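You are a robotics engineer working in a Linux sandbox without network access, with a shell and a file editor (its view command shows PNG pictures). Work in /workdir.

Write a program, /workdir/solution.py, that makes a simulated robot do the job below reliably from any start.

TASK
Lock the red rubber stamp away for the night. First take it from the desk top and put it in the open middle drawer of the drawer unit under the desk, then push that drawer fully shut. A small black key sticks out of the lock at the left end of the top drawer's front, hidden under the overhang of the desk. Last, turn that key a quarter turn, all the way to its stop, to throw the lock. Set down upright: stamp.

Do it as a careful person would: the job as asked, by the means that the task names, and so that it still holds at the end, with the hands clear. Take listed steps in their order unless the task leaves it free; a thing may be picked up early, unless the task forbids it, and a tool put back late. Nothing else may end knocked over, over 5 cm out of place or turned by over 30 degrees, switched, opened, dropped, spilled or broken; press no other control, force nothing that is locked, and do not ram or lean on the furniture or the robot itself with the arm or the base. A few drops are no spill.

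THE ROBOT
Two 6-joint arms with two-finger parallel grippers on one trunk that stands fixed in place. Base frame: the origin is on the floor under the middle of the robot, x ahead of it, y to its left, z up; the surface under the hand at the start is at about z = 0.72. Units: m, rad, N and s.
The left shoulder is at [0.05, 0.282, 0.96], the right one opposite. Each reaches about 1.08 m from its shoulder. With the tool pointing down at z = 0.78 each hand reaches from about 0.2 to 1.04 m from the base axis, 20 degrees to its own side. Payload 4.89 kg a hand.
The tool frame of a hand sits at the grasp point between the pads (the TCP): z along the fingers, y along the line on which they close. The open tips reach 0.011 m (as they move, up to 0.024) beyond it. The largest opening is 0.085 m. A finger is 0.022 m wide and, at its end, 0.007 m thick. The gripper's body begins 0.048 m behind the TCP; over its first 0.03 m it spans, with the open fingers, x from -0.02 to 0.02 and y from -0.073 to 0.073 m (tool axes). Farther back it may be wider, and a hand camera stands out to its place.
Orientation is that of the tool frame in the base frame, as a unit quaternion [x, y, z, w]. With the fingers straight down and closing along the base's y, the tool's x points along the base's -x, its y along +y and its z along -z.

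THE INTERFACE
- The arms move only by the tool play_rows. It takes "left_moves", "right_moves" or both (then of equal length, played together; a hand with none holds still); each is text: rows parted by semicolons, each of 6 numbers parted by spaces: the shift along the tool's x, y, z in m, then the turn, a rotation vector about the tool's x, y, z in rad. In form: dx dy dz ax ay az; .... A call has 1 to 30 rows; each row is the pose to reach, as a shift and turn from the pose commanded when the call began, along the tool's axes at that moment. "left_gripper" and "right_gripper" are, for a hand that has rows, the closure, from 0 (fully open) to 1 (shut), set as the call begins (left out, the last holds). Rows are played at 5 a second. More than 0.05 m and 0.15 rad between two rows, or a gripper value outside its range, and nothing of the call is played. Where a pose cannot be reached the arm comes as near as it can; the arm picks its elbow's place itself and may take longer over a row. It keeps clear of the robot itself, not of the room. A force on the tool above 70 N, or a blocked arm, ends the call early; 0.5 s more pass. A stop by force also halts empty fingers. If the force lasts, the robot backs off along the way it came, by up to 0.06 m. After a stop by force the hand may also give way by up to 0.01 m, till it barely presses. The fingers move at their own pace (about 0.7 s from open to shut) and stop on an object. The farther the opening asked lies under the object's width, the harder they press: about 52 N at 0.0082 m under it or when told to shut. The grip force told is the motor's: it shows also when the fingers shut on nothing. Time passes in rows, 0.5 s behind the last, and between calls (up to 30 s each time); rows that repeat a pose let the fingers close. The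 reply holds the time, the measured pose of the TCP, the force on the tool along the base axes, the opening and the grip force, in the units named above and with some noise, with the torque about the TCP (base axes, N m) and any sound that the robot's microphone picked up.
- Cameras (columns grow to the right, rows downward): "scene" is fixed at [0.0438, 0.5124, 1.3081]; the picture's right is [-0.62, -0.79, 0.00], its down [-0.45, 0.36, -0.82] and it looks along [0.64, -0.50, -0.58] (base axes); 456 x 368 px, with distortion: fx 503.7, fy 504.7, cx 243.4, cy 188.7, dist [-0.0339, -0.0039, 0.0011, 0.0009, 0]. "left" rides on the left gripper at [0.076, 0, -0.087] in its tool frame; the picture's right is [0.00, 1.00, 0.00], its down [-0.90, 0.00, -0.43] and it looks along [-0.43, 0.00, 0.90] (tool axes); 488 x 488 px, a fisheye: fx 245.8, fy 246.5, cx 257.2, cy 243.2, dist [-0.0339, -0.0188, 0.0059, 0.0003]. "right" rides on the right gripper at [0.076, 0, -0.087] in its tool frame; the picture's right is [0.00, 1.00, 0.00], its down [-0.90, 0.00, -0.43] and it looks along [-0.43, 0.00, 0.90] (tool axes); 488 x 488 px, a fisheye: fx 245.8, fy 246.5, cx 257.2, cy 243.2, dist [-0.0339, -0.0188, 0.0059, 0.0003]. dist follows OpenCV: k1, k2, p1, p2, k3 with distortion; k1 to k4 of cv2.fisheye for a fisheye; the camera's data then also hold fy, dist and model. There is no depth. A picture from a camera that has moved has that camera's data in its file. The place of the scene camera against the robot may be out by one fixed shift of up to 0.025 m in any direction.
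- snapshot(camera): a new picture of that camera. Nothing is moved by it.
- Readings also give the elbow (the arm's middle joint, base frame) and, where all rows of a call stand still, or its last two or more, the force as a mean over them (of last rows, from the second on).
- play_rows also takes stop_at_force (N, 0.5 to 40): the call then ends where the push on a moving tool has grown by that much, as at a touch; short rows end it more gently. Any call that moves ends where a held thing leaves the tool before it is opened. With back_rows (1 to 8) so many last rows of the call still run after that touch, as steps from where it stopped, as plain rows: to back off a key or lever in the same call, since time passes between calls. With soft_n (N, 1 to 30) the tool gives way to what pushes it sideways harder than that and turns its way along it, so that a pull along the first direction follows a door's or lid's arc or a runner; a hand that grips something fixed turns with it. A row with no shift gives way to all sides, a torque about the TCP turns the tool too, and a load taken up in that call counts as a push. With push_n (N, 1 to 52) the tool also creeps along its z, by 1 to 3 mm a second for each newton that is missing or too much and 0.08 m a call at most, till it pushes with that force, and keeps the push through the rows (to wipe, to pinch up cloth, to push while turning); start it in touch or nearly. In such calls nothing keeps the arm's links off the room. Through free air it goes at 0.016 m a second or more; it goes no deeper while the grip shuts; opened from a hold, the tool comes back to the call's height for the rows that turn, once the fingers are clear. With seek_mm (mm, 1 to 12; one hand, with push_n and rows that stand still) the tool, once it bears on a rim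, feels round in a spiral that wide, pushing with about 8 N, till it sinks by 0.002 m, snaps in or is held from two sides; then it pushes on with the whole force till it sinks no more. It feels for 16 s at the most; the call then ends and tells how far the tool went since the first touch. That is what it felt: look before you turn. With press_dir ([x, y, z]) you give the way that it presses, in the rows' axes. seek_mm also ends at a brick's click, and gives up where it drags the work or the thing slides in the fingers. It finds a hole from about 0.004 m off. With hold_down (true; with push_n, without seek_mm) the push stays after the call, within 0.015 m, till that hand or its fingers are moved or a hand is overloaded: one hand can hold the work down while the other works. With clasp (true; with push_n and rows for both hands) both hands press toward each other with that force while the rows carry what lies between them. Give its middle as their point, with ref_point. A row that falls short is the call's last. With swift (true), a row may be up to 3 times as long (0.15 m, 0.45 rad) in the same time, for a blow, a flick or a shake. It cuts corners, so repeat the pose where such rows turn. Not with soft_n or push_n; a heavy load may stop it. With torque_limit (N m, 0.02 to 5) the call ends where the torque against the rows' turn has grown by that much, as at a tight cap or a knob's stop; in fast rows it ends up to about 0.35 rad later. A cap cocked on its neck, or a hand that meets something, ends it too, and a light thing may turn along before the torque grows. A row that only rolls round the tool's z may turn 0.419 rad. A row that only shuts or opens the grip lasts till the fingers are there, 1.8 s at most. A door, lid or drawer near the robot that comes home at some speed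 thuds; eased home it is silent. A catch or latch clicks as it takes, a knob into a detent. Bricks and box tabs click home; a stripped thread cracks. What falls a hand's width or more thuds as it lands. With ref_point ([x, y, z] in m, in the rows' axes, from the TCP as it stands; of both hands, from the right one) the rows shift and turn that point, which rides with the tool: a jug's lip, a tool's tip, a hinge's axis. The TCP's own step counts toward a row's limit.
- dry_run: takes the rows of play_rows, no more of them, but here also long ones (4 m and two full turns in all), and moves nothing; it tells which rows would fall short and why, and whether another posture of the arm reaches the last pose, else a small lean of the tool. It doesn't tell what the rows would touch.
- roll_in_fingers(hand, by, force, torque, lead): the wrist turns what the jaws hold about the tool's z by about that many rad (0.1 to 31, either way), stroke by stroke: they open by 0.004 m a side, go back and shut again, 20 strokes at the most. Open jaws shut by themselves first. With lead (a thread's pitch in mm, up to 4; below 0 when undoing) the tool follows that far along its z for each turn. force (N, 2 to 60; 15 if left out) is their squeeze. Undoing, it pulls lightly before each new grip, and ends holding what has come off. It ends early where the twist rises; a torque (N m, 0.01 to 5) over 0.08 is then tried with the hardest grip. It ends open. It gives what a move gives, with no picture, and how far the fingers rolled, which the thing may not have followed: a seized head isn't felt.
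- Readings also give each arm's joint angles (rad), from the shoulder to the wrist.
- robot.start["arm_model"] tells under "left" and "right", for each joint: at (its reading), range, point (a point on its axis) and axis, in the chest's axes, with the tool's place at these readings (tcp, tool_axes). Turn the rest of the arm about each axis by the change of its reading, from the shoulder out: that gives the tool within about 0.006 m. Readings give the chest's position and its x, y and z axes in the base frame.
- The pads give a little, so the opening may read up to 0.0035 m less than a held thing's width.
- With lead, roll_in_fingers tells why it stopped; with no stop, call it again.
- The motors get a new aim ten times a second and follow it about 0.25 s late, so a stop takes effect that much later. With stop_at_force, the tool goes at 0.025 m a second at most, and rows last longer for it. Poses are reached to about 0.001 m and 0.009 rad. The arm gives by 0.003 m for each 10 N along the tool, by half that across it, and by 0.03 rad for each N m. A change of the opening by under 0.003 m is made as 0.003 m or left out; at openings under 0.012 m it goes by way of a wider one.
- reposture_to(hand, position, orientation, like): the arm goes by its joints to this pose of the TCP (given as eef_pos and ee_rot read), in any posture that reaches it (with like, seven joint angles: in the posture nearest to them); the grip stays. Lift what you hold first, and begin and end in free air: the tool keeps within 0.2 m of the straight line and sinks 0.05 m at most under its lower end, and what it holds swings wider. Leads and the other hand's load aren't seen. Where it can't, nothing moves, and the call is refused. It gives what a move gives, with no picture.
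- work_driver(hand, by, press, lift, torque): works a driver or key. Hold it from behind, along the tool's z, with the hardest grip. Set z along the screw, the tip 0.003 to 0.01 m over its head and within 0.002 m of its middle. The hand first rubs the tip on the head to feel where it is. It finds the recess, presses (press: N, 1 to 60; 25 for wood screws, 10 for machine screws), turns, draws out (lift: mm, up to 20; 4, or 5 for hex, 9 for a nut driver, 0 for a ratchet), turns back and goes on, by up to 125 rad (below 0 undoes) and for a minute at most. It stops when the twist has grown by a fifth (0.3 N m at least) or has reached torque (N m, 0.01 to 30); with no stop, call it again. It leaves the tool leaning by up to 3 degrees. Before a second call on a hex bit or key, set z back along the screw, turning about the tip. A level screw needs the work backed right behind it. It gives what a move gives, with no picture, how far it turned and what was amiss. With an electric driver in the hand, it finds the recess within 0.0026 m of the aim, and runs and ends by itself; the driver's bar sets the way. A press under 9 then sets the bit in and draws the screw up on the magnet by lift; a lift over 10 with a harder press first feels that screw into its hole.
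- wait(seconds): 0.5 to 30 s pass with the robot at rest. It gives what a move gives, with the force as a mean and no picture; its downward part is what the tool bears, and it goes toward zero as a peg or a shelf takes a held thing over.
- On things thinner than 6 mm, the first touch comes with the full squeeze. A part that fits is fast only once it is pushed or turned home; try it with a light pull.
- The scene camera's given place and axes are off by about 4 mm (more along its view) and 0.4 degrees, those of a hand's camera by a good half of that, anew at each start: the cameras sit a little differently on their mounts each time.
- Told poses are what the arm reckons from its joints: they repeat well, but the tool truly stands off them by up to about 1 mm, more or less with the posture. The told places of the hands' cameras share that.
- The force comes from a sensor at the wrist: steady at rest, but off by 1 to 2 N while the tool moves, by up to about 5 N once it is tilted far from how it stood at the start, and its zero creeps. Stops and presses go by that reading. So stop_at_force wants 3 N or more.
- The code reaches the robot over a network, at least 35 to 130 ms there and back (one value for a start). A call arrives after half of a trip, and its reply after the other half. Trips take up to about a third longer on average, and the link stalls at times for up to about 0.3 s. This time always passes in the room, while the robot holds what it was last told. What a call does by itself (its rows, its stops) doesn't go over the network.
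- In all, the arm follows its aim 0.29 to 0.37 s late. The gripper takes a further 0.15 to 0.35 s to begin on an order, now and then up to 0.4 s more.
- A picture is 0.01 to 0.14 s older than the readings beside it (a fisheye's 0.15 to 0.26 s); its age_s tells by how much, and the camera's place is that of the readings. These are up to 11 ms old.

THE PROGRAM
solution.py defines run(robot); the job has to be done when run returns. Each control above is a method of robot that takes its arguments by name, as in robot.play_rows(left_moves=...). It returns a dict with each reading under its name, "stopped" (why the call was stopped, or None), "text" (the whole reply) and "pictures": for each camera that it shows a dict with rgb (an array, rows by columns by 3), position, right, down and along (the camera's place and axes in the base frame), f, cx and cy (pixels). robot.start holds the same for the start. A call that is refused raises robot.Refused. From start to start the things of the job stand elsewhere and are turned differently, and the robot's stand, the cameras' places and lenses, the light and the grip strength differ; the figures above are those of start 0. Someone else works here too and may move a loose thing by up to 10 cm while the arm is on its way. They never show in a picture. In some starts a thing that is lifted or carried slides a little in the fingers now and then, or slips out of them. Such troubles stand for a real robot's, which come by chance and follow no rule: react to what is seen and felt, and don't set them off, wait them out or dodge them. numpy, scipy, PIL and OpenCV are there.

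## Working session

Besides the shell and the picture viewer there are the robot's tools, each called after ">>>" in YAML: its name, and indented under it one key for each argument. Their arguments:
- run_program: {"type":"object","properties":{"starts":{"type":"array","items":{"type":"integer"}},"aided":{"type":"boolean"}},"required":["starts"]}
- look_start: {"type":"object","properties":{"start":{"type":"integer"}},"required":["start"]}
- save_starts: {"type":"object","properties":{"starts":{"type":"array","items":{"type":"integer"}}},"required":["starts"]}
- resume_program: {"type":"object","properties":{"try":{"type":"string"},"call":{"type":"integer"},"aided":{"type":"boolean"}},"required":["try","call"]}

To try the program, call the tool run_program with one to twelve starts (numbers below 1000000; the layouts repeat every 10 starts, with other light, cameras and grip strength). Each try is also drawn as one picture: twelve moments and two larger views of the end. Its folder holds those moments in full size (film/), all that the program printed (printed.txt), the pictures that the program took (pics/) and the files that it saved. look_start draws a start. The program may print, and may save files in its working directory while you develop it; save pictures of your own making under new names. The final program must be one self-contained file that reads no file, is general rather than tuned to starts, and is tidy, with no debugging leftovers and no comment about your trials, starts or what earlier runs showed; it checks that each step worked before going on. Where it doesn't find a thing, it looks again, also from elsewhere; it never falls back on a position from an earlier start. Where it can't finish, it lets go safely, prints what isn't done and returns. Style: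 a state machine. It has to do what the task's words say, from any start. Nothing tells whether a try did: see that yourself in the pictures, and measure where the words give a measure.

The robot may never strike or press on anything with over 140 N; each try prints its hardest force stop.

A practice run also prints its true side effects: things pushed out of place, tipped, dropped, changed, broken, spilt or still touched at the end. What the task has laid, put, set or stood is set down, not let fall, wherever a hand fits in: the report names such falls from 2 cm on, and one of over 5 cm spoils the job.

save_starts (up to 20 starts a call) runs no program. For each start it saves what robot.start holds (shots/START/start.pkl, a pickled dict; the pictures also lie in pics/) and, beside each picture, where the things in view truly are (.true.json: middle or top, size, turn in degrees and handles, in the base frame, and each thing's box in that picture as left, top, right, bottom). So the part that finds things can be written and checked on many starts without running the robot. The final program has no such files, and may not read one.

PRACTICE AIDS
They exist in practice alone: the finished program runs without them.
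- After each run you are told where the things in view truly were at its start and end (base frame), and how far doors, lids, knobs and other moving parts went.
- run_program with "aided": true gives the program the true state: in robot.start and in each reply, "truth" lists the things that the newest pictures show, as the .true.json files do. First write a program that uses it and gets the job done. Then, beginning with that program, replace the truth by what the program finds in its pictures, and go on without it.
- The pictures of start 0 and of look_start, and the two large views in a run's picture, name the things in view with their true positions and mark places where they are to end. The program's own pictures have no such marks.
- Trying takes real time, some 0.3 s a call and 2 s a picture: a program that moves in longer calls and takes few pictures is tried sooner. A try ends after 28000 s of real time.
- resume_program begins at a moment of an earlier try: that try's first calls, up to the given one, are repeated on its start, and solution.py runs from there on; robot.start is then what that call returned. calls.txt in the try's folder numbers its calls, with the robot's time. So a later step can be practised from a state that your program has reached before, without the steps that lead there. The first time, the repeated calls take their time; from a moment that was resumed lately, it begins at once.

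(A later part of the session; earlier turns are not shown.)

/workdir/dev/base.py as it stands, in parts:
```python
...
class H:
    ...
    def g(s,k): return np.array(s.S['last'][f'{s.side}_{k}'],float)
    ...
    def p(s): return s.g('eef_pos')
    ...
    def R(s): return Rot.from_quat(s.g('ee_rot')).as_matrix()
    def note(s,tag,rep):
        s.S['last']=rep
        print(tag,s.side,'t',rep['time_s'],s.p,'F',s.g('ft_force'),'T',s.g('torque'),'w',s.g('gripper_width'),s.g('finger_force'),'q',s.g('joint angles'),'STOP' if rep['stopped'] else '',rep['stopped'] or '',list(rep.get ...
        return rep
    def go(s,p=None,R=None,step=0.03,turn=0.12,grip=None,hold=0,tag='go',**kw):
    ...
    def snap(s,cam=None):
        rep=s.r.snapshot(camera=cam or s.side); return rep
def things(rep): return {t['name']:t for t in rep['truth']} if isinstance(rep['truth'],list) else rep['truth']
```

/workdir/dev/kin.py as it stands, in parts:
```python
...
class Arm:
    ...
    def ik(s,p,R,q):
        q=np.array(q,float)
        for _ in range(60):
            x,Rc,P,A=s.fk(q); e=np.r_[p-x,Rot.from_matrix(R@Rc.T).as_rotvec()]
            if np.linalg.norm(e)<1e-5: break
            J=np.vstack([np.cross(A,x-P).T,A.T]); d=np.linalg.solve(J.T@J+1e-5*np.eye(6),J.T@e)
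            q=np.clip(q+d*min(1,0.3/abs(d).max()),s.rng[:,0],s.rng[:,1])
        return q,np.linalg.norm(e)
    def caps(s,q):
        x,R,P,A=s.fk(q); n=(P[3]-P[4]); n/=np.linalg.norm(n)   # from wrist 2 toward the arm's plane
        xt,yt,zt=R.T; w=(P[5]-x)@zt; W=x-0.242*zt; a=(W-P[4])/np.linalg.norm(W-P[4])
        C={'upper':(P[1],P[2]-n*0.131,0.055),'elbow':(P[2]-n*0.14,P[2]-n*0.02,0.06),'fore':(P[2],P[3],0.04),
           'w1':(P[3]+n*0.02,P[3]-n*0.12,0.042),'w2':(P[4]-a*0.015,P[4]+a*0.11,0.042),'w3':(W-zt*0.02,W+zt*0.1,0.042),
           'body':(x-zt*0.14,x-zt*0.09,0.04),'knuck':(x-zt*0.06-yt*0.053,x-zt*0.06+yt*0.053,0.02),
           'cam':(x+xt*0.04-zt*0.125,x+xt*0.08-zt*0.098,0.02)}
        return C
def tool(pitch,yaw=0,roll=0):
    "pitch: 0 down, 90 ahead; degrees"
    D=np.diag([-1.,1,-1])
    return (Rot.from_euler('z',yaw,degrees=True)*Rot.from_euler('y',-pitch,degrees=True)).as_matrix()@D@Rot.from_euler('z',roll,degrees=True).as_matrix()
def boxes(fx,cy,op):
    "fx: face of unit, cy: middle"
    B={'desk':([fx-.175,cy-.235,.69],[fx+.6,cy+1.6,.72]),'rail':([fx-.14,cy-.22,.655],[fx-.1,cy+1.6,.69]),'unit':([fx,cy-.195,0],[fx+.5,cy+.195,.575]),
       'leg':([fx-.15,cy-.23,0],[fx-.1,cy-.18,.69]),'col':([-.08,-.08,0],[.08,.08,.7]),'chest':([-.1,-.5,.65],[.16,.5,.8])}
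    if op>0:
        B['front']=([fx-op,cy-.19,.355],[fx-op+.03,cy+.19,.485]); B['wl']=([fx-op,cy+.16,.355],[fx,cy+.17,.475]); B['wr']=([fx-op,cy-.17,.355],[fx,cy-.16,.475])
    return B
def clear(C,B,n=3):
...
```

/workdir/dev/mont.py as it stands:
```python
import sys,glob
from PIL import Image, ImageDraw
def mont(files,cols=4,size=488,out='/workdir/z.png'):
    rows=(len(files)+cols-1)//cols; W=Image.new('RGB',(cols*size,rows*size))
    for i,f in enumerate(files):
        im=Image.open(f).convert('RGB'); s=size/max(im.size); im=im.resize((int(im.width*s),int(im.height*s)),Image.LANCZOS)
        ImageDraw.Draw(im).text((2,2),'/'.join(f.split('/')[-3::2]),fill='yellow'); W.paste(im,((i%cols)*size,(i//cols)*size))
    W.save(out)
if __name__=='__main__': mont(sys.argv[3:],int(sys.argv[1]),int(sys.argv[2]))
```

```bash
cd /workdir/dev; sed -i "s/'desk':(\[fx-.175,cy-.235,.69\]/'desk':([fx-.175,cy-.235,.695]/; s/'rail':(\[fx-.14,cy-.22,.655\],\[fx-.1,cy+1.6,.69\])/'rail':([fx-.133,cy-.22,.67],[fx-.108,cy+1.6,.695])/; s/'w1':(P\[3\]+n\*0.02,P\[3\]-n\*0.12,0.042)/'w1':(P[3]+n*0.025,P[3]-n*0.12,0.042)/" kin.py; cat > a.py <<'E'
from kin import *
np.set_printoptions(precision=2,suppress=True)
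for fx,cy in [(.808,-.1),(.808,-.15),(.758,-.1),(.758,-.15),(.708,-.2),(.708,-.1),(.808,-.2),(.658,-.15)]:
  print('==',fx,cy)
  for nm,arm,q0 in (('L',L,[.5,1.5,1.3,1.3,-2,0]),('R',Rr,[.5,1.5,1.3,1.3,-2,0])):
    for pitch in (75,82,90,98,105,115):
        q=np.array(q0); o=[]
        for th in (0,30,60,90):
            Rx=Rot.from_euler('x',th,degrees=True).as_matrix(); R0=tool(pitch,0,180)
            key=np.array([fx-.022,cy+.163,.517]); R=Rx@R0
            q,e=arm.ik(key-R[:,2]*.013,R,q); c=clear(arm.caps(q),boxes(fx,cy,0),1)[0]; o.append(f'{c[0]:.3f} {c[1]:5s}{c[2]:5s}'+('!' if e>1e-3 else ' '))
        print(nm,pitch,*o,q)
E
python3 a.py
```

```text
== 0.808 -0.1
L 75 -0.025 w1   desk   -0.017 fore desk   -0.002 fore desk   0.024 fore desk   [ 0.51  1.59  1.02  1.03 -2.34 -1.57]
L 82 0.008 w1   desk   0.010 fore desk   0.018 fore desk   0.030 fore desk   [ 0.47  1.55  1.12  1.11 -2.18 -1.57]
L 90 0.035 fore desk   0.035 fore desk   0.035 fore desk   0.035 fore desk   [ 0.42  1.53  1.22  1.18 -1.99 -1.57]
L 98 0.056 fore desk   0.054 fore desk   0.047 fore desk   0.037 fore desk   [ 0.36  1.51  1.29  1.23 -1.79 -1.57]
L 105 0.071 fore desk   0.066 fore desk   0.054 fore desk   0.036 fore desk   [ 0.3   1.5   1.33  1.26 -1.61 -1.57]
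L 115 0.068 knuckunit   0.068 knuckunit   0.058 fore desk   0.030 fore desk   [ 0.22  1.5   1.35  1.28 -1.36 -1.57]
R 75 -0.032 fore desk   -0.021 fore desk   -0.001 fore desk   0.024 fore desk   [ 0.5   1.58  1.04  1.05 -1.81  1.57]
R 82 -0.003 fore desk   0.002 fore desk   0.014 fore desk   0.027 fore desk   [ 0.55  1.6   0.96  1.   -1.98  1.57]
R 90 0.027 fore desk   0.028 fore desk   0.028 fore desk   0.028 fore desk   [ 0.6   1.64  0.85  0.92 -2.17  1.57]
R 98 0.054 fore desk   0.052 fore desk   0.041 fore desk   0.026 fore desk   [ 0.64  1.71  0.68  0.82 -2.35  1.57]
R 105 0.073 knuckunit   0.073 fore desk   0.055 fore desk   0.024 fore desk   [ 0.67  1.79  0.47  0.69 -2.5   1.57]
R 115 0.068 knuckunit   0.055 knuckunit ! 0.047 w1   rail ! -0.002 w1   rail ! [ 0.7   1.95  0.03  0.03 -2.7   1.57]
== 0.808 -0.15
L 75 -0.026 w1   desk   -0.022 fore desk   -0.005 fore desk   0.022 fore desk   [ 0.58  1.64  0.85  0.92 -2.41 -1.57]
L 82 0.003 fore desk   0.005 fore desk   0.014 fore desk   0.027 fore desk   [ 0.54  1.6   0.98  1.01 -2.25 -1.57]
L 90 0.031 fore desk   0.031 fore desk   0.031 fore desk   0.031 fore desk   [ 0.5   1.56  1.09  1.09 -2.07 -1.57]
L 98 0.054 fore desk   0.051 fore desk   0.043 fore desk   0.032 fore desk   [ 0.44  1.54  1.18  1.14 -1.87 -1.57]
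L 105 0.071 fore desk   0.064 fore desk   0.050 fore desk   0.030 fore desk   [ 0.39  1.52  1.23  1.18 -1.7  -1.57]
L 115 0.068 knuckunit   0.068 knuckunit   0.055 fore desk   0.024 fore desk   [ 0.31  1.51  1.27  1.21 -1.44 -1.57]
R 75 -0.027 fore desk   -0.018 w1   desk   0.004 fore desk   0.028 fore desk   [ 0.43  1.54  1.17  1.14 -1.74  1.57]
R 82 0.001 fore desk   0.006 fore desk   0.017 fore desk   0.030 fore desk   [ 0.48  1.56  1.11  1.1  -1.91  1.57]
R 90 0.029 fore desk   0.029 fore desk   0.029 fore desk   0.029 fore desk   [ 0.53  1.59  1.02  1.03 -2.1   1.57]
R 98 0.054 fore desk   0.050 fore desk   0.040 fore desk   0.026 fore desk   [ 0.58  1.63  0.89  0.95 -2.29  1.57]
R 105 0.072 fore desk   0.069 fore desk   0.051 fore desk   0.022 fore desk   [ 0.61  1.68  0.75  0.86 -2.44  1.57]
R 115 0.068 knuckunit   0.068 knuckunit   0.068 knuckunit   0.017 fore desk   [ 0.65  1.81  0.43  0.67 -2.65  1.57]
== 0.758 -0.1
L 75 -0.026 w1   desk   -0.023 fore desk   -0.009 fore desk   0.013 fore desk   [ 0.55  1.54  1.17  1.14 -2.39 -1.57]
L 82 0.002 fore desk   0.002 fore desk   0.009 fore desk   0.020 fore desk   [ 0.51  1.51  1.27  1.21 -2.22 -1.57]
L 90 0.024 fore desk   0.024 fore desk   0.024 fore desk   0.024 fore desk   [ 0.46  1.49  1.36  1.28 -2.03 -1.57]
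L 98 0.042 fore desk   0.040 fore desk   0.035 fore desk   0.026 fore desk   [ 0.39  1.48  1.43  1.34 -1.83 -1.57]
L 105 0.053 fore desk   0.049 fore desk   0.040 fore desk   0.026 fore desk   [ 0.33  1.47  1.47  1.37 -1.64 -1.57]
L 115 0.066 fore desk   0.056 fore desk   0.042 fore desk   0.020 fore desk   [ 0.25  1.47  1.49  1.39 -1.38 -1.57]
R 75 -0.036 fore desk   -0.026 fore desk   -0.008 fore desk   0.013 fore desk   [ 0.54  1.53  1.19  1.15 -1.85  1.57]
R 82 -0.010 fore desk   -0.005 fore desk   0.004 fore desk   0.016 fore desk   [ 0.59  1.55  1.12  1.1  -2.02  1.57]
R 90 0.017 fore desk   0.017 fore desk   0.017 fore desk   0.017 fore desk   [ 0.64  1.59  1.01  1.03 -2.21  1.57]
R 98 0.040 fore desk   0.038 fore desk   0.029 fore desk   0.015 fore desk   [ 0.68  1.63  0.88  0.94 -2.39  1.57]
R 105 0.058 fore desk   0.056 fore desk   0.041 fore desk   0.012 fore desk   [ 0.71  1.69  0.72  0.84 -2.55  1.57]
R 115 0.068 knuckunit   0.063 elbowchest  0.056 elbowchest  0.011 fore desk   [ 0.74  1.84  0.36  0.63 -2.75  1.57]
== 0.758 -0.15
L 75 -0.030 fore desk   -0.027 fore desk   -0.013 fore desk   0.011 fore desk   [ 0.62  1.58  1.02  1.04 -2.45 -1.57]
L 82 -0.004 fore desk   -0.003 fore desk   0.004 fore desk   0.017 fore desk   [ 0.59  1.55  1.14  1.11 -2.3  -1.57]
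L 90 0.020 fore desk   0.020 fore desk   0.020 fore desk   0.020 fore desk   [ 0.54  1.52  1.24  1.19 -2.11 -1.57]
L 98 0.040 fore desk   0.038 fore desk   0.031 fore desk   0.021 fore desk   [ 0.48  1.5   1.32  1.25 -1.91 -1.57]
L 105 0.054 fore desk   0.048 fore desk   0.036 fore desk   0.020 fore desk   [ 0.42  1.49  1.37  1.29 -1.73 -1.57]
L 115 0.068 knuckunit   0.057 fore desk   0.038 fore desk   0.013 fore desk   [ 0.34  1.48  1.41  1.32 -1.47 -1.57]
R 75 -0.033 fore desk   -0.022 fore desk   -0.003 fore desk   0.017 fore desk   [ 0.47  1.5   1.31  1.25 -1.78  1.57]
R 82 -0.007 fore desk   -0.001 fore desk   0.008 fore desk   0.019 fore desk   [ 0.52  1.52  1.26  1.2  -1.95  1.57]
R 90 0.019 fore desk   0.019 fore desk   0.019 fore desk   0.019 fore desk   [ 0.58  1.54  1.17  1.14 -2.15  1.57]
R 98 0.040 fore desk   0.037 fore desk   0.029 fore desk   0.016 fore desk   [ 0.62  1.57  1.06  1.06 -2.33  1.57]
R 105 0.055 fore desk   0.052 fore desk   0.037 fore desk   0.011 fore desk   [ 0.66  1.61  0.93  0.97 -2.49  1.57]
R 115 0.068 knuckunit   0.068 knuckunit   0.052 fore desk   0.004 fore desk   [ 0.69  1.7   0.7   0.83 -2.7   1.57]
== 0.708 -0.2
L 75 -0.037 fore desk   -0.039 fore desk   -0.025 fore desk   0.001 fore desk   [ 0.73  1.6   0.99  1.01 -2.57 -1.57]
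L 82 -0.016 fore desk   -0.015 fore desk   -0.007 fore desk   0.005 fore desk   [ 0.7   1.56  1.11  1.1  -2.41 -1.57]
L 90 0.007 fore desk   0.007 fore desk   0.007 fore desk   0.007 fore desk   [ 0.66  1.52  1.23  1.18 -2.23 -1.57]
L 98 0.026 fore desk   0.023 fore desk   0.016 fore desk   0.007 fore desk   [ 0.61  1.5   1.32  1.25 -2.04 -1.57]
L 105 0.039 fore desk   0.032 fore desk   0.020 fore desk   0.004 fore desk   [ 0.55  1.49  1.38  1.3  -1.86 -1.57]
L 115 0.054 fore desk   0.038 fore desk   0.019 fore desk   -0.003 fore desk   [ 0.47  1.48  1.44  1.35 -1.6  -1.57]
R 75 -0.032 fore desk   -0.021 fore desk   -0.004 fore desk   0.011 fore desk   [ 0.42  1.46  1.54  1.43 -1.73  1.57]
R 82 -0.009 fore desk   -0.004 fore desk   0.004 fore desk   0.013 fore desk   [ 0.48  1.47  1.49  1.39 -1.91  1.57]
R 90 0.011 fore desk   0.011 fore desk   0.011 fore desk   0.011 fore desk   [ 0.55  1.48  1.42  1.33 -2.12  1.57]
R 98 0.027 fore desk   0.024 fore desk   0.017 fore desk   0.007 fore desk   [ 0.6   1.5   1.33  1.26 -2.31  1.57]
R 105 0.036 fore desk   0.034 fore desk   0.022 fore desk   0.001 fore desk   [ 0.64  1.52  1.23  1.18 -2.47  1.57]
R 115 0.045 fore desk   0.047 fore desk   0.031 fore desk   -0.010 fore desk   [ 0.68  1.57  1.06  1.06 -2.69  1.57]
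== 0.708 -0.1
L 75 -0.028 fore desk   -0.028 fore desk   -0.018 fore desk   0.002 fore desk   [ 0.6   1.51  1.3   1.24 -2.43 -1.57]
L 82 -0.006 fore desk   -0.006 fore desk   -0.001 fore desk   0.009 fore desk   [ 0.56  1.49  1.39  1.31 -2.27 -1.57]
L 90 0.013 fore desk   0.013 fore desk   0.014 fore desk   0.014 fore desk   [ 0.5   1.47  1.48  1.38 -2.07 -1.57]
L 98 0.027 fore desk   0.026 fore desk   0.022 fore desk   0.015 fore desk   [ 0.44  1.46  1.55  1.44 -1.87 -1.57]
L 105 0.035 fore desk   0.031 fore desk   0.025 fore desk   0.015 fore desk   [ 0.37  1.46  1.59  1.48 -1.68 -1.57]
L 115 0.043 fore desk   0.034 fore desk   0.024 fore desk   0.009 fore desk   [ 0.27  1.46  1.62  1.51 -1.41 -1.57]
R 75 -0.039 fore desk   -0.031 fore desk   -0.015 fore desk   0.003 fore desk   [ 0.59  1.5   1.32  1.25 -1.9   1.57]
R 82 -0.017 fore desk   -0.013 fore desk   -0.005 fore desk   0.006 fore desk   [ 0.64  1.52  1.25  1.2  -2.07  1.57]
R 90 0.007 fore desk   0.007 fore desk   0.007 fore desk   0.007 fore desk   [ 0.69  1.55  1.15  1.12 -2.26  1.57]
R 98 0.027 fore desk   0.025 fore desk   0.017 fore desk   0.005 fore desk   [ 0.74  1.58  1.02  1.04 -2.45  1.57]
R 105 0.041 fore desk   0.040 fore desk   0.027 fore desk   0.002 fore desk   [ 0.76  1.63  0.89  0.94 -2.6   1.57]
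R 115 0.057 fore desk   0.058 elbowchest  0.044 fore desk   -0.005 fore desk   [ 0.79  1.73  0.62  0.78 -2.8   1.57]
== 0.808 -0.2
L 75 -0.029 fore desk   -0.025 fore desk   -0.007 fore desk   0.023 fore desk   [ 0.64  1.73  0.63  0.79 -2.47 -1.57]
L 82 -0.001 fore desk   0.001 fore desk   0.011 fore desk   0.026 fore desk   [ 0.61  1.66  0.8   0.89 -2.32 -1.57]
L 90 0.028 fore desk   0.028 fore desk   0.028 fore desk   0.028 fore desk   [ 0.56  1.61  0.94  0.98 -2.14 -1.57]
L 98 0.054 fore desk   0.050 fore desk   0.041 fore desk   0.028 fore desk   [ 0.51  1.58  1.04  1.05 -1.95 -1.57]
L 105 0.073 fore desk   0.064 fore desk   0.048 fore desk   0.026 fore desk   [ 0.47  1.56  1.11  1.1  -1.77 -1.57]
L 115 0.068 knuckunit   0.068 knuckunit   0.053 fore desk   0.018 fore desk   [ 0.39  1.54  1.16  1.13 -1.53 -1.57]
R 75 -0.026 w1   desk   -0.015 w1   desk   0.011 fore desk   0.033 fore desk   [ 0.35  1.51  1.28  1.22 -1.66  1.57]
R 82 0.005 w1   desk   0.011 fore desk   0.022 fore desk   0.034 fore desk   [ 0.4   1.52  1.23  1.19 -1.83  1.57]
R 90 0.033 fore desk   0.033 fore desk   0.033 fore desk   0.033 fore desk   [ 0.46  1.54  1.16  1.13 -2.03  1.57]
R 98 0.055 fore desk   0.051 fore desk   0.042 fore desk   0.028 fore desk   [ 0.51  1.57  1.05  1.06 -2.22  1.57]
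R 105 0.071 fore desk   0.067 fore desk   0.049 fore desk   0.023 fore desk   [ 0.55  1.61  0.94  0.98 -2.38  1.57]
R 115 0.068 knuckunit   0.068 knuckunit   0.063 fore desk   0.013 fore desk   [ 0.59  1.69  0.72  0.84 -2.59  1.57]
== 0.658 -0.15
L 75 -0.039 fore desk   -0.040 fore desk   -0.032 fore desk   -0.010 fore desk   [ 0.73  1.51  1.27  1.21 -2.56 -1.57]
L 82 -0.020 fore desk   -0.021 fore desk   -0.014 fore desk   -0.004 fore desk   [ 0.69  1.49  1.37  1.29 -2.4  -1.57]
L 90 -0.001 fore desk   -0.001 fore desk   -0.001 fore desk   -0.001 fore desk   [ 0.64  1.47  1.47  1.37 -2.21 -1.57]
L 98 0.012 fore desk   0.010 fore desk   0.005 fore desk   -0.001 fore desk   [ 0.58  1.46  1.55  1.44 -2.01 -1.57]
L 105 0.019 fore desk   0.014 fore desk   0.006 fore desk   -0.003 fore desk   [ 0.52  1.46  1.6   1.49 -1.83 -1.57]
L 115 0.025 fore desk   0.014 fore desk   0.003 fore desk   -0.011 fore desk   [ 0.42  1.46  1.65  1.53 -1.55 -1.57]
R 75 -0.040 fore desk   -0.033 fore desk   -0.020 fore desk   -0.005 fore desk   [ 0.56  1.46  1.54  1.44 -1.87  1.57]
R 82 -0.022 fore desk   -0.019 fore desk   -0.010 fore desk   -0.002 fore desk   [ 0.62  1.47  1.49  1.39 -2.05  1.57]
R 90 -0.002 fore desk   -0.002 fore desk   -0.002 fore desk   -0.002 fore desk   [ 0.68  1.49  1.4   1.32 -2.25  1.57]
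R 98 0.012 fore desk   0.011 fore desk   0.005 fore desk   -0.005 fore desk   [ 0.73  1.51  1.3   1.24 -2.44  1.57]
R 105 0.021 fore desk   0.021 fore desk   0.011 fore desk   -0.010 fore desk   [ 0.76  1.53  1.19  1.16 -2.59  1.57]
R 115 0.029 fore desk   0.034 fore desk   0.022 fore desk   -0.021 fore desk   [ 0.79  1.59  1.01  1.03 -2.8   1.57]
```

```bash
cd /workdir/dev; tail -5 ../runs/004_start0/calls.txt | cut -c1-200; cat > ex2.py <<'E'
def run(robot):
    S={'last':robot.start}; L=H(robot,'left',S)
    L.note('w',robot.wait(seconds=0.5))
    fx=.808; cy=-.1
    L.go([fx-.07,cy+.163,.517],tool(90,0,180),grip=0.65,hold=3); L.snap()
    L.go([fx-.042,cy+.163,.517],tool(90,0,180),step=.005,stop_at_force=5); L.snap()
    L.go(grip=1.0,hold=3); L.snap()
    for a in (5,15,30,45,60,75,83,88,91,94,97,100):
        rep=L.go([fx-.042,cy+.163,.517],tool(90,0,180+a),turn=0.05,hold=2,torque_limit=1.0,tag=f'turn{a}'); print(rep.get('heard'),np.degrees(Rot.from_matrix(tool(90,0,180).T@L.R).as_rotvec()),[t['now'] for t in rep['truth'] if t['name']=='pedestal key'])
        if rep['stopped']: break
    L.snap()
    L.go(grip=0.65,hold=3); L.snap()
    L.go(L.p-[.06,0,0],step=.01); L.snap()
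    L.go(None,tool(90,0,180)); L.snap()
E
cat base.py ex2.py > ../solution.py
```

```text
53 62.2 s snapshot
54 62.2 s snapshot
55 63.4 s play_rows
56 63.4 s snapshot
57 63.5 s snapshot
```

>>> resume_program:
  try: "runs/004_start0"
  call: 55
  aided: true

```text
start 0: the program ran to its end; ended at 101 s after 26 calls; force stops 0; side effects: none; picture: runs/005_start0/film.png
truly, at the start (base frame, m): paid stamp middle [0.796, 0.066, 0.753], turned -45.0 degrees; inside of the pedestal middle drawer top [0.678, -0.1, 0.367], turned -90.0 degrees; pedestal middle drawer middle [0.658, -0.1, 0.397], slid to 0.34 (shut 0.0, open 0.36); pedestal key middle [0.788, 0.063, 0.517], turned to 0.0 degrees (shut 0.0, open 90.0); inkjet printer power key middle [0.993, -0.262, 0.949], slid to -0.0 (shut 0.0, open 0.002); printer head cleaning key middle [0.989, -0.392, 0.936], slid to -0.0 (shut 0.0, open 0.002); inkjet printer copy key middle [0.998, -0.392, 0.966], slid to -0.0 (shut 0.0, open 0.002); printer paper cassette middle [1.066, -0.232, 0.786], slid to 0.0 (shut 0.0, open 0.3); black tank cap middle [1.049, 0.082, 0.853], turned -90.0 degrees; card game box middle [1.032, 0.232, 0.733], turned -81.0 degrees; memo sheet middle [1.025, 0.224, 0.72], its own corners [[0.963, 0.293, 0.72], [0.978, 0.143, 0.72], [1.088, 0.155, 0.721], [1.072, 0.304, 0.72]], 100% lying open; black ink tank middle [1.049, 0.082, 0.809], turned -90.0 degrees; desk telephone speaker key middle [1.052, 0.409, 0.757], slid to -0.0 (shut 0.0, open 0.002); frilled cloth trim middle [1.026, 0.437, 0.732]; yellow ink tank middle [1.093, 0.082, 0.809], turned -90.0 degrees; desk telephone hash key middle [1.048, 0.436, 0.755], slid to -0.0 (shut 0.0, open 0.002)
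truly, at the end (base frame, m): pedestal middle drawer middle [0.998, -0.1, 0.397], slid to -0.0 (shut 0.0, open 0.36); pedestal key middle [0.788, 0.063, 0.517], turned to 90.0 degrees (shut 0.0, open 90.0); pedestal top drawer middle [1.008, -0.1, 0.504], slid to -0.0 (shut 0.0, open 0.36); desk fan vanes middle [0.236, -0.704, 0.825], turned to 0.0 degrees (shut 0.0, open 180.0); memo sheet middle [1.025, 0.224, 0.72], its own corners [[0.963, 0.293, 0.72], [0.978, 0.143, 0.72], [1.088, 0.155, 0.721], [1.072, 0.304, 0.72]], 100% lying open; piglet bin lid middle [0.98, 0.218, 0.242], turned to -0.0 degrees (shut 0.0, open 62.0); card game box middle [1.032, 0.232, 0.733], turned -81.0 degrees; black ink tank middle [1.049, 0.082, 0.809], turned -90.0 degrees
truly, parts that move: pedestal middle drawer slides from 0 (shut) to 360 (open) mm: 340 at the start, -0 to 340 on the way, -0 at the end; pedestal key turns from 0 (shut) to 90 (open) degrees: 0 at the start, 0 to 90 on the way, 90 at the end; inkjet printer power key slides from 0 (shut) to 2 (open) mm: -0 at the start, -0 to -0 on the way, -0 at the end; printer head cleaning key slides from 0 (shut) to 2 (open) mm: -0 at the start, -0 to -0 on the way, -0 at the end; inkjet printer copy key slides from 0 (shut) to 2 (open) mm: -0 at the start, -0 to -0 on the way, -0 at the end; printer paper cassette slides from 0 (shut) to 300 (open) mm: 0 at the start, 0 to 0 on the way, 0 at the end; desk telephone speaker key slides from 0 (shut) to 2 (open) mm: -0 at the start, -0 to -0 on the way, -0 at the end; desk telephone hash key slides from 0 (shut) to 2 (open) mm: -0 at the start, -0 to -0 on the way, -0 at the end
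1.21 -0.54] w 0.006 51.4 q [ 0.426  1.52   0.     1.239  1.187 -2.002 -0.26 ]   []
None [ 0.3251 -0.1625 14.9536] [15.0]
turn30 left t 76.8 [0.7657 0.0633 0.5168] F [-5.9  8.8  3.8] T [-0.1   0.9  -0.41] w 0.006 51.1 q [ 0.424  1.52   0.     1.241  1.19  -1.997 -0.524]   []
None [ 0.082   0.     30.0768] [30.0]
turn45 left t 79.1 [0.7657 0.0634 0.5169] F [-6.9  9.4  3. ] T [-0.07  0.12 -0.83] w 0.006 50.6 q [ 0.424  1.522  0.     1.243  1.194 -1.993 -0.784]   []
None [-0.0832  0.0832 44.822 ] [44.8]
turn60 left t 81.4 [0.7659 0.0637 0.517 ] F [-8.4 11.9  3.9] T [-0.13  0.36 -0.88] w 0.006 51.6 q [ 0.424  1.522  0.     1.243  1.194 -1.995 -1.049]   []
None [ 0.0848  0.0848 59.9822] [60.0]
turn75 left t 83.8 [0.7659 0.0637 0.5171] F [-6.8 12.8  3.7] T [-0.09  0.39 -0.7 ] w 0.006 51.4 q [ 0.424  1.522  0.     1.241  1.194 -1.995 -1.306]   []
None [ 0.0871  0.0871 74.8258] [74.7]
turn83 left t 85.5 [0.7659 0.0637 0.5172] F [-9.1 14.9  3.8] T [-0.13  0.38 -0.58] w 0.006 51.1 q [ 0.424  1.52   0.     1.241  1.192 -1.997 -1.45 ]   []
None [ 0.     0.    83.119] [83.0]
turn88 left t 87.0 [0.7659 0.0637 0.5171] F [-8.5 16.9  6.5] T [-0.14  0.57 -0.47] w 0.006 51.1 q [ 0.424  1.522  0.     1.241  1.194 -1.997 -1.534]   []
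None [ 0.179   0.     87.7084] [87.8]
turn91 left t 88.5 [0.7659 0.0636 0.5172] F [-11.1  18.9   6.7] T [-0.67  0.48 -0.49] w 0.006 51.7 q [ 0.426  1.522  0.     1.241  1.192 -1.998 -1.576]   []
None [ 0.1801  0.     90.2291] [90.0]
turn94 left t 90.5 [0.7659 0.0634 0.5172] F [-9.3 19.9  5.3] T [-1.32  0.36 -0.39] w 0.0068 51.7 q [ 0.426  1.52   0.     1.239  1.189 -2.002 -1.618]   []
None [ 0.1812 -0.3623 92.7493] [90.0]
turn97 left t 92.0 [0.7659 0.0632 0.5172] F [-9.8 19.2  5.5] T [-1.4   0.48 -0.36] w 0.0088 51.6 q [ 0.428  1.522  0.     1.237  1.19  -2.004 -1.691]   []
None [ 0.2746 -0.0915 96.7664] [90.0]
turn100 left t 93.5 [0.7657 0.0627 0.5173] F [-11.   19.6   7.6] T [-1.37  0.34 -0.13] w 0.01 52.2 q [ 0.428  1.522  0.     1.237  1.19  -2.    -1.749]   []
None [  0.0923  -0.1846 100.1502] [90.0]
go left t 95.5 [0.768  0.0573 0.5165] F [-1.6  4.9  4.1] T [ 0.    0.57 -0.7 ] w 0.0296 0.0 q [ 0.426  1.524  0.     1.23   1.178 -1.977 -1.789]   []
go left t 97.6 [0.708  0.0579 0.5167] F [-1.5  4.7  3.3] T [ 0.01  0.46 -0.67] w 0.0296 0.1 q [ 0.471  1.485  0.     1.396  1.306 -2.023 -1.787]   []
go left t 101.4 [0.7081 0.0578 0.517 ] F [-1.7  4.8  3.5] T [-0.02  0.47 -0.7 ] w 0.0296 0.2 q [ 0.478  1.491  0.     1.386  1.311 -2.047 -0.009]   []
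```

```bash
cd /workdir/dev; head -9 ../runs/005_start0/printed.txt | cut -c1-200; python3 mont.py 4 488 $(ls ../runs/005_start0/pics/*left.png | tail -n 7)
```

```text
w left t 64.6 [0.7179 0.0631 0.5169] F [-1.5  5.4  3.7] T [ 0.    0.51 -0.77] w 0.0852 0.0 q [ 0.461  1.494  0.     1.372  1.3   -2.03  -0.002]   []
go left t 66.8 [0.7382 0.0631 0.5169] F [-1.6  4.6  3.5] T [ 0.    0.46 -0.66] w 0.0296 0.0 q [ 0.445  1.503  0.     1.319  1.253 -2.016 -0.005]   []
go left t 68.8 [0.7656 0.0629 0.5168] F [-1.7  4.8  3.2] T [-0.01  0.44 -0.7 ] w 0.0296 0.0 q [ 0.426  1.52   0.     1.241  1.189 -1.997  0.003]   []
go left t 71.0 [0.7656 0.0632 0.5168] F [-2.9  6.3  6.1] T [ 0.09  0.64 -0.68] w 0.006 51.2 q [ 0.426  1.52   0.     1.241  1.189 -1.997  0.002]   []
turn5 left t 72.5 [0.7657 0.0632 0.5169] F [-4.5  8.   3.8] T [ 0.04 -0.14 -0.8 ] w 0.006 52.0 q [ 0.426  1.52   0.     1.241  1.185 -1.998 -0.084]   []
None [ 0.081  -0.2431  4.9439] [4.9]
turn15 left t 74.5 [0.7657 0.0632 0.5169] F [-3.6  6.8  3.8] T [-0.14  1.21 -0.54] w 0.006 51.4 q [ 0.426  1.52   0.     1.239  1.187 -2.002 -0.26 ]   []
None [ 0.3251 -0.1625 14.9536] [15.0]
turn30 left t 76.8 [0.7657 0.0633 0.5168] F [-5.9  8.8  3.8] T [-0.1   0.9  -0.41] w 0.006 51.1 q [ 0.424  1.52   0.     1.241  1.19  -1.997 -0.524]   []
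```

View /workdir/z.png

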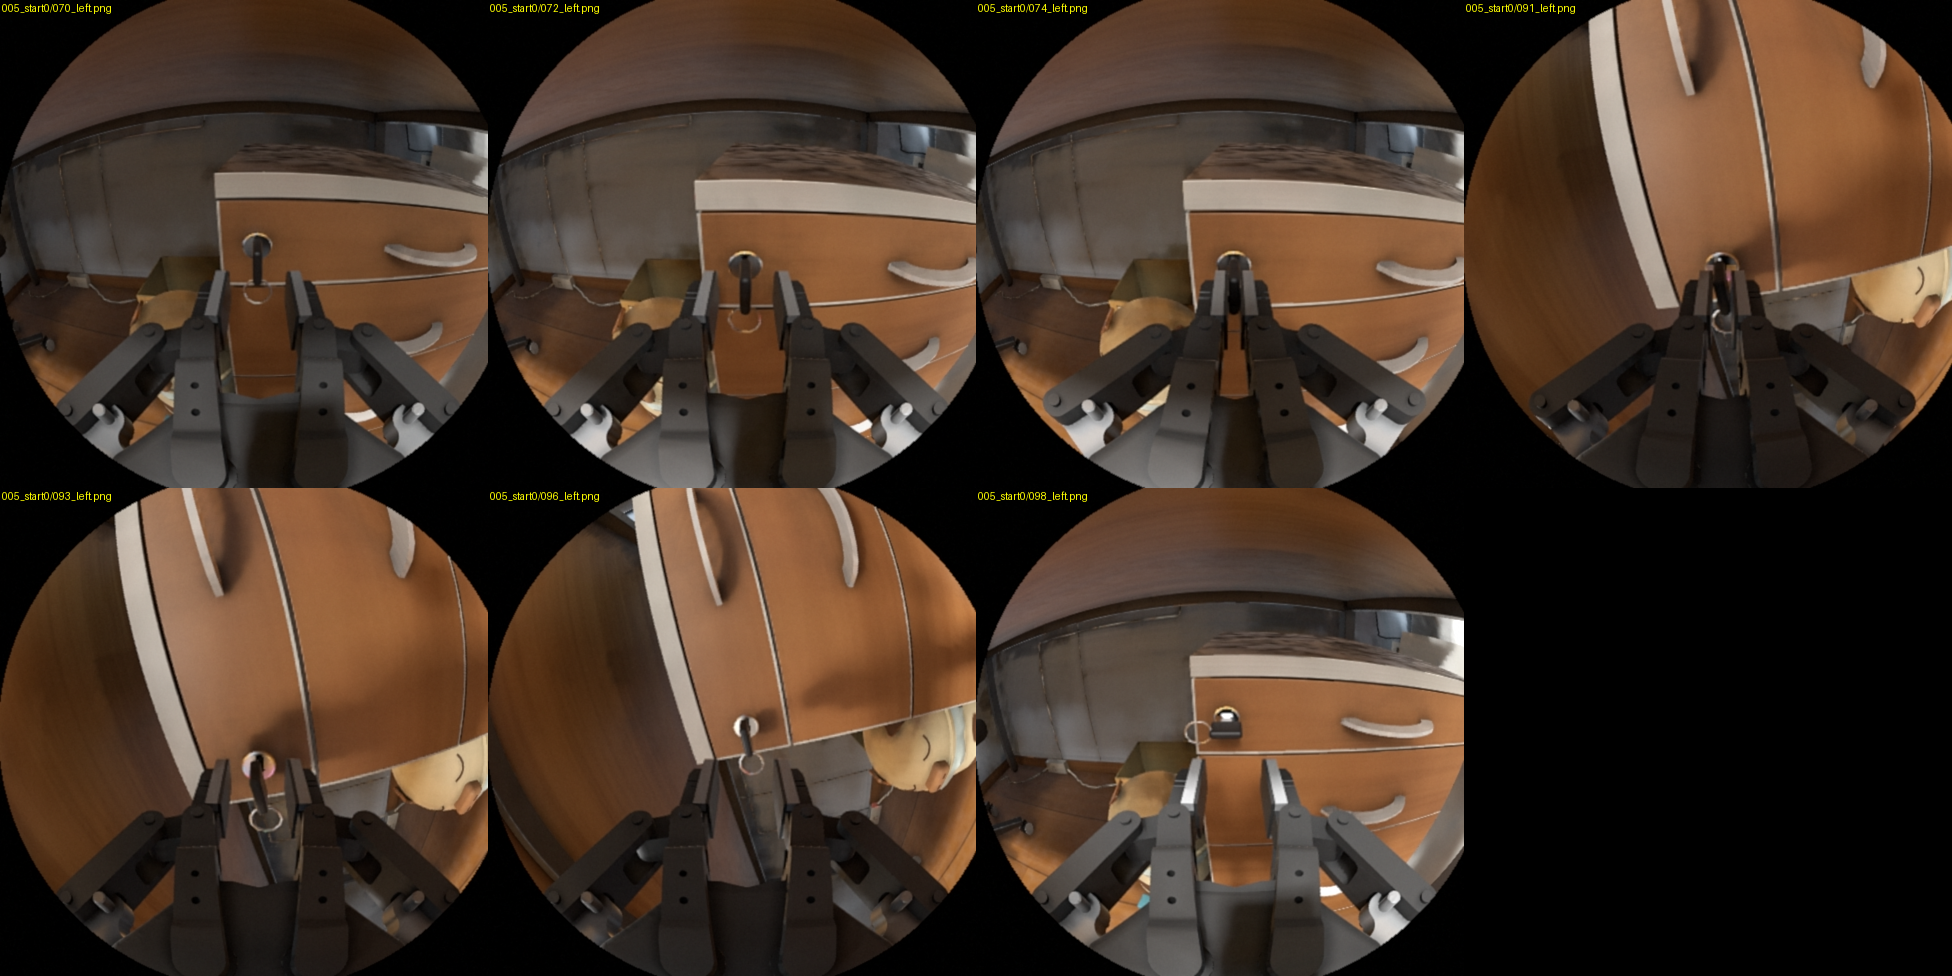

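```bash
cd /workdir/dev; cat > ex3.py <<'E'
def run(robot):
    S={'last':robot.start}; L=H(robot,'left',S); R=H(robot,'right',S)
    T=things(robot.start); ins=T['inside of the pedestal middle drawer']['top']; fx=ins[0]+.13; cy=ins[1]; f=fx-.34
    def note(tag,rep):
        S['last']=rep; st=things(rep).get('paid stamp')
        if st: S['st']=st
        print(tag,rep['time_s'],L.p.round(3),'w',L.g('gripper_width'),'Fz',L.g('ft_force')[2],st and (st['centre'],st['yaw'],st['tilt']),rep.get('heard') or '',(rep['stopped'] or '')[:70]); return rep
    L.note=note; R.note=note; S['st']=T['paid stamp']
    R.go([0.5,-0.42,1.0],step=.045,tag='r')
    L.go([.46,-.03,.92],tag='sv',step=.045); L.snap()
    L.go([f+.08,cy+.06,.80],tag='sv2',step=.045); L.snap()
    for k in range(3):
        c=S['st']['centre']; L.go([c[0],c[1],.87],tag='ov',grip=0); L.snap()
        c=S['st']['centre']; L.go([c[0],c[1],.82],tag='ov2')
        c=S['st']['centre']; L.go([c[0],c[1],.777],step=0.015,tag='dn')
        L.go(grip=1.0,hold=3,tag='cl')
        L.go(L.p+[0,0,.02],step=0.01,tag='up')
        L.go([f+.09,cy+.08,.797],tag='carry')
        if L.g('gripper_width')>.01: break
        L.snap()
        if S['st']['tilt']>10 or S['st']['centre'][2]<.7: return
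    L.go([f+.09,cy+.08,.46],tag='lower')
    L.go([f+.09,cy+.08,.41],step=0.005,stop_at_force=4,tag='touch')
    L.go(grip=0.4,hold=3,tag='op'); L.go(L.p+[0,0,.15],tag='away'); L.snap()
E
cat base.py ex3.py > ../solution.py
```

```text
(no output)
```

>>> run_program:
  starts: [1,2,3,4,5,6,7,8,9,10,11,12]
  aided: true

```text
start 1: the program ran to its end; ended at 30 s after 17 calls; force stops 0; side effects: none; picture: runs/006_start1/film.png
truly, at the start (base frame, m): paid stamp middle [0.876, 0.275, 0.753], turned -73.0 degrees; inside of the pedestal middle drawer top [0.678, -0.1, 0.367], turned -90.0 degrees; pedestal middle drawer middle [0.658, -0.1, 0.397], slid to 0.34 (shut 0.0, open 0.36); pedestal key middle [0.788, 0.063, 0.517], turned to 0.0 degrees (shut 0.0, open 90.0); inkjet printer power key middle [0.993, -0.262, 0.949], slid to -0.0 (shut 0.0, open 0.002); printer head cleaning key middle [0.989, -0.392, 0.936], slid to -0.0 (shut 0.0, open 0.002); inkjet printer copy key middle [0.998, -0.392, 0.966], slid to -0.0 (shut 0.0, open 0.002)
truly, at the end (base frame, m): paid stamp middle [0.558, -0.02, 0.401], turned -73.0 degrees; inside of the pedestal middle drawer top [0.678, -0.1, 0.367], turned -90.0 degrees; pedestal middle drawer middle [0.658, -0.1, 0.397], slid to 0.3398 (shut 0.0, open 0.36); pedestal key middle [0.788, 0.063, 0.517], turned to 0.0 degrees (shut 0.0, open 90.0); tape roll middle [0.578, -0.12, 0.376], turned -90.0 degrees; well done stamp middle [0.688, 0.0, 0.401], turned -90.0 degrees; tape roll middle [0.668, -0.205, 0.376], turned -90.0 degrees; tape roll middle [0.758, -0.12, 0.376], turned -90.0 degrees; desk fan vanes middle [0.236, -0.704, 0.825], turned to 0.0 degrees (shut 0.0,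 open 180.0)
truly, parts that move: pedestal middle drawer slides from 0 (shut) to 360 (open) mm: 340 at the start, 339.8 to 340 on the way, 339.8 at the end; pedestal key turns from 0 (shut) to 90 (open) degrees: 0 at the start, 0 to 0 on the way, 0 at the end; inkjet printer power key slides from 0 (shut) to 2 (open) mm: -0 at the start, -0 to -0 on the way, -0 at the end; printer head cleaning key slides from 0 (shut) to 2 (open) mm: -0 at the start, -0 to -0 on the way, -0 at the end; inkjet printer copy key slides from 0 (shut) to 2 (open) mm: -0 at the start, -0 to -0 on the way, -0 at the end; desk fan vanes turns from 0 (shut) to 180 (open) degrees: 0 at the start, 0 to 0 on the way, 0 at the end; desk telephone speaker key slides from 0 (shut) to 2 (open) mm: -0 at the start, -0 to -0 on the way, -0 at the end; desk telephone hash key slides from 0 (shut) to 2 (open) mm: -0 at the start, -0 to -0 on the way, -0 at the end
r 1.8 [0.625 0.239 1.01 ] w 0.0851 Fz 0.2 ([0.876, 0.275, 0.753], -73.0, 0)  
sv 4.1 [ 0.46  -0.029  0.92 ] w 0.0851 Fz 0.3 ([0.876, 0.275, 0.753], -73.0, 0)  
sv2 5.7 [ 0.548 -0.04   0.8  ] w 0.0851 Fz 0.0 ([0.876, 0.275, 0.753], -73.0, 0)  
ov 9.7 [0.875 0.275 0.872] w 0.0851 Fz 0.1 ([0.876, 0.275, 0.753], -73.0, 0)  
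ov2 10.9 [0.876 0.276 0.819] w 0.0851 Fz 0.4 ([0.876, 0.275, 0.753], -73.0, 0)  
dn 12.2 [0.876 0.275 0.778] w 0.0851 Fz 0.7 ([0.876, 0.275, 0.753], -73.0, 0)  
cl 14.8 [0.876 0.275 0.778] w 0.0276 Fz 1.1 ([0.876, 0.274, 0.754], -73.0, 0)  
up 16.1 [0.876 0.274 0.797] w 0.0276 Fz -0.4 ([0.876, 0.274, 0.773], -73.0, 0)  
carry 19.9 [ 0.559 -0.02   0.797] w 0.0276 Fz 0.3 ([0.559, -0.02, 0.773], -73.0, 0)  
lower 23.0 [ 0.557 -0.019  0.46 ] w 0.0276 Fz 0.7 ([0.557, -0.019, 0.436], -73.0, 0)  
touch 25.7 [ 0.558 -0.02   0.425] w 0.0276 Fz 1.4 ([0.558, -0.02, 0.401], -73.0, 0)  stopped in row 10 (left hand): the force on the tool changed by as muc
op 27.6 [ 0.558 -0.02   0.425] w 0.0511 Fz 0.3 ([0.558, -0.02, 0.401], -73.0, 0)  
away 29.6 [ 0.558 -0.02   0.575] w 0.0511 Fz 0.0 ([0.558, -0.02, 0.401], -73.0, 0)

start 2: the program ran to its end; ended at 32 s after 17 calls; force stops 0; side effects: stamp paid tipped; stamp paid on the floor; picture: runs/006_start2/film.png
truly, at the start (base frame, m): paid stamp middle [0.723, 0.263, 0.753], turned -68.0 degrees; inside of the pedestal middle drawer top [0.678, -0.15, 0.367], turned -90.0 degrees; pedestal middle drawer middle [0.658, -0.15, 0.397], slid to 0.34 (shut 0.0, open 0.36); pedestal key middle [0.788, 0.013, 0.517], turned to 0.0 degrees (shut 0.0, open 90.0); inkjet printer power key middle [0.993, -0.312, 0.949], slid to -0.0 (shut 0.0, open 0.002); printer paper cassette middle [1.066, -0.282, 0.786], slid to 0.0 (shut 0.0, open 0.3)
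truly, at the end (base frame, m): paid stamp middle [0.079, 0.412, 0.016], turned -57.0 degrees; inside of the pedestal middle drawer top [0.678, -0.15, 0.367], turned -90.0 degrees; pedestal middle drawer middle [0.658, -0.15, 0.397], slid to 0.34 (shut 0.0, open 0.36); pedestal key middle [0.788, 0.013, 0.517], turned to 0.0 degrees (shut 0.0, open 90.0); tape roll middle [0.578, -0.17, 0.376], turned -90.0 degrees; well done stamp middle [0.688, -0.05, 0.401], turned -90.0 degrees; tape roll middle [0.668, -0.255, 0.376], turned -90.0 degrees; tape roll middle [0.758, -0.17, 0.376], turned -90.0 degrees
truly, parts that move: pedestal middle drawer slides from 0 (shut) to 360 (open) mm: 340 at the start, 340 to 340 on the way, 340 at the end; pedestal key turns from 0 (shut) to 90 (open) degrees: 0 at the start, 0 to 0 on the way, 0 at the end; inkjet printer power key slides from 0 (shut) to 2 (open) mm: -0 at the start, -0 to -0 on the way, -0 at the end; printer paper cassette slides from 0 (shut) to 300 (open) mm: 0 at the start, 0 to 0 on the way, 0 at the end; desk telephone speaker key slides from 0 (shut) to 2 (open) mm: -0 at the start, -0 to -0 on the way, -0 at the end; desk telephone hash key slides from 0 (shut) to 2 (open) mm: -0 at the start, -0 to -0 on the way, -0 at the end; desk telephone zero key slides from 0 (shut) to 2 (open) mm: -0 at the start, -0 to -0 on the way, -0 at the end; desk telephone nine key slides from 0 (shut) to 2 (open) mm: -0 at the start, -0 to -0 on the way, -0 at the end
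r 1.6 [0.612 0.316 0.944] w 0.0852 Fz 0.0 ([0.723, 0.263, 0.753], -68.0, 0)  
sv 4.2 [ 0.46 -0.03  0.92] w 0.0852 Fz 0.0 ([0.723, 0.263, 0.753], -68.0, 0)  
sv2 5.8 [ 0.548 -0.09   0.8  ] w 0.0852 Fz 0.7 ([0.723, 0.263, 0.753], -68.0, 0)  
ov 9.3 [0.722 0.263 0.87 ] w 0.0852 Fz 0.0 ([0.723, 0.263, 0.753], -68.0, 0)  
ov2 10.4 [0.723 0.263 0.82 ] w 0.0852 Fz 0.1 ([0.71, 0.205, 0.754], -68.0, 0)  
dn 12.0 [0.714 0.206 0.787] w 0.0825 Fz 21.5 ([0.702, 0.178, 0.753], -67.0, 0)  
cl 18.4 [0.71  0.205 0.777] w 0.0357 Fz 0.6 ([0.693, 0.182, 0.753], -66.0, 0)  
up 19.6 [0.71  0.205 0.796] w 0.0357 Fz -0.4 ([0.693, 0.18, 0.753], -67.0, 0)  
carry 22.5 [ 0.558 -0.07   0.796] w 0.0357 Fz 0.3 ([0.079, 0.412, 0.016], -57.0, 95) thud, thud, thud 
lower 25.6 [ 0.559 -0.07   0.46 ] w 0.0357 Fz 0.4 ([0.079, 0.412, 0.016], -57.0, 96)  
touch 28.4 [ 0.558 -0.069  0.41 ] w 0.0357 Fz 0.1 ([0.079, 0.412, 0.016], -57.0, 96)  
op 30.1 [ 0.558 -0.069  0.41 ] w 0.0513 Fz 0.3 ([0.079, 0.412, 0.016], -57.0, 96)  
away 31.9 [ 0.557 -0.069  0.56 ] w 0.0513 Fz 0.2 ([0.079, 0.412, 0.016], -57.0, 96)

start 3: the program ran to its end; ended at 32 s after 17 calls; force stops 0; side effects: none; picture: runs/006_start3/film.png
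truly, at the start (base frame, m): paid stamp middle [0.781, 0.066, 0.753], turned 152.0 degrees; inside of the pedestal middle drawer top [0.628, -0.1, 0.367], turned -90.0 degrees; pedestal middle drawer middle [0.608, -0.1, 0.397], slid to 0.34 (shut 0.0, open 0.36); pedestal key middle [0.738, 0.063, 0.517], turned to 0.0 degrees (shut 0.0, open 90.0); inkjet printer power key middle [0.943, -0.262, 0.949], slid to -0.0 (shut 0.0, open 0.002); printer head cleaning key middle [0.939, -0.392, 0.936], slid to -0.0 (shut 0.0, open 0.002); inkjet printer copy key middle [0.948, -0.392, 0.966], slid to -0.0 (shut 0.0, open 0.002); frilled cloth trim middle [0.976, 0.437, 0.732]; desk telephone speaker key middle [1.002, 0.409, 0.757], slid to -0.0 (shut 0.0, open 0.002); desk telephone hash key middle [0.998, 0.436, 0.755], slid to -0.0 (shut 0.0, open 0.002); card game box middle [0.982, 0.232, 0.733], turned -81.0 degrees; desk telephone zero key middle [0.998, 0.456, 0.755], slid to -0.0 (shut 0.0, open 0.002); memo sheet middle [0.975, 0.224, 0.72], its own corners [[0.913, 0.293, 0.72], [0.928, 0.143, 0.72], [1.038, 0.155, 0.721], [1.022, 0.304, 0.72]], 100% lying open; desk telephone star key middle [0.998, 0.476, 0.755], slid to -0.0 (shut 0.0, open 0.002); desk telephone nine key middle [1.015, 0.436, 0.762], slid to -0.0 (shut 0.0, open 0.002); computer mouse middle [0.885, 0.617, 0.739], turned -28.0 degrees
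truly, at the end (base frame, m): paid stamp middle [0.775, -0.006, 0.753], turned 150.0 degrees; inside of the pedestal middle drawer top [0.628, -0.1, 0.367], turned -90.0 degrees; pedestal middle drawer middle [0.608, -0.1, 0.397], slid to 0.34 (shut 0.0, open 0.36); pedestal key middle [0.738, 0.063, 0.517], turned to 0.0 degrees (shut 0.0, open 90.0); tape roll middle [0.528, -0.12, 0.376], turned -90.0 degrees; well done stamp middle [0.638, 0.0, 0.401], turned -90.0 degrees; tape roll middle [0.618, -0.205, 0.376], turned -90.0 degrees; tape roll middle [0.708, -0.12, 0.376], turned -90.0 degrees; printer head cleaning key middle [0.939, -0.392, 0.936], slid to -0.0 (shut 0.0, open 0.002); inkjet printer copy key middle [0.948, -0.392, 0.966], slid to -0.0 (shut 0.0, open 0.002)
truly, parts that move: pedestal middle drawer slides from 0 (shut) to 360 (open) mm: 340 at the start, 340 to 340 on the way, 340 at the end; pedestal key turns from 0 (shut) to 90 (open) degrees: 0 at the start, 0 to 0 on the way, 0 at the end; inkjet printer power key slides from 0 (shut) to 2 (open) mm: -0 at the start, -0 to -0 on the way, -0 at the end; printer head cleaning key slides from 0 (shut) to 2 (open) mm: -0 at the start, -0 to -0 on the way, -0 at the end; inkjet printer copy key slides from 0 (shut) to 2 (open) mm: -0 at the start, -0 to -0 on the way, -0 at the end; desk telephone speaker key slides from 0 (shut) to 2 (open) mm: -0 at the start, -0 to -0 on the way, -0 at the end; desk telephone hash key slides from 0 (shut) to 2 (open) mm: -0 at the start, -0 to -0 on the way, -0 at the end; desk telephone zero key slides from 0 (shut) to 2 (open) mm: -0 at the start, -0 to -0 on the way, -0 at the end
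r 1.5 [0.648 0.341 0.975] w 0.085 Fz 0.0 ([0.781, 0.066, 0.753], 152.0, 0)  
sv 4.3 [ 0.46 -0.03  0.92] w 0.085 Fz 0.4 ([0.781, 0.066, 0.753], 152.0, 0)  
sv2 5.7 [ 0.498 -0.041  0.8  ] w 0.085 Fz 0.6 ([0.781, 0.066, 0.753], 152.0, 0)  
ov 8.8 [0.78  0.067 0.87 ] w 0.085 Fz 0.0 ([0.781, 0.066, 0.753], 152.0, 0)  
ov2 10.0 [0.782 0.066 0.82 ] w 0.085 Fz 0.0 ([0.778, 0.008, 0.753], 152.0, 0)  
dn 11.7 [0.78  0.008 0.787] w 0.0827 Fz 16.7 ([0.778, -0.017, 0.753], 152.0, 0)  
cl 18.1 [0.778 0.008 0.777] w 0.0374 Fz 0.1 ([0.775, -0.005, 0.753], 150.0, 0)  
up 19.4 [0.778 0.008 0.797] w 0.0374 Fz -0.7 ([0.776, -0.006, 0.753], 150.0, 0)  
carry 22.2 [ 0.508 -0.019  0.798] w 0.0374 Fz -0.1 ([0.775, -0.006, 0.753], 150.0, 0)  
lower 25.3 [ 0.507 -0.02   0.46 ] w 0.0374 Fz -0.8 ([0.775, -0.006, 0.753], 150.0, 0)  
touch 28.1 [ 0.508 -0.02   0.41 ] w 0.0374 Fz -0.5 ([0.775, -0.006, 0.753], 150.0, 0)  
op 30.0 [ 0.508 -0.02   0.41 ] w 0.0511 Fz -0.5 ([0.775, -0.006, 0.753], 150.0, 0)  
away 31.9 [ 0.508 -0.019  0.56 ] w 0.0511 Fz -0.4 ([0.775, -0.006, 0.753], 150.0, 0)

start 4: the program ran to its end; ended at 26 s after 17 calls; force stops 0; side effects: none; picture: runs/006_start4/film.png
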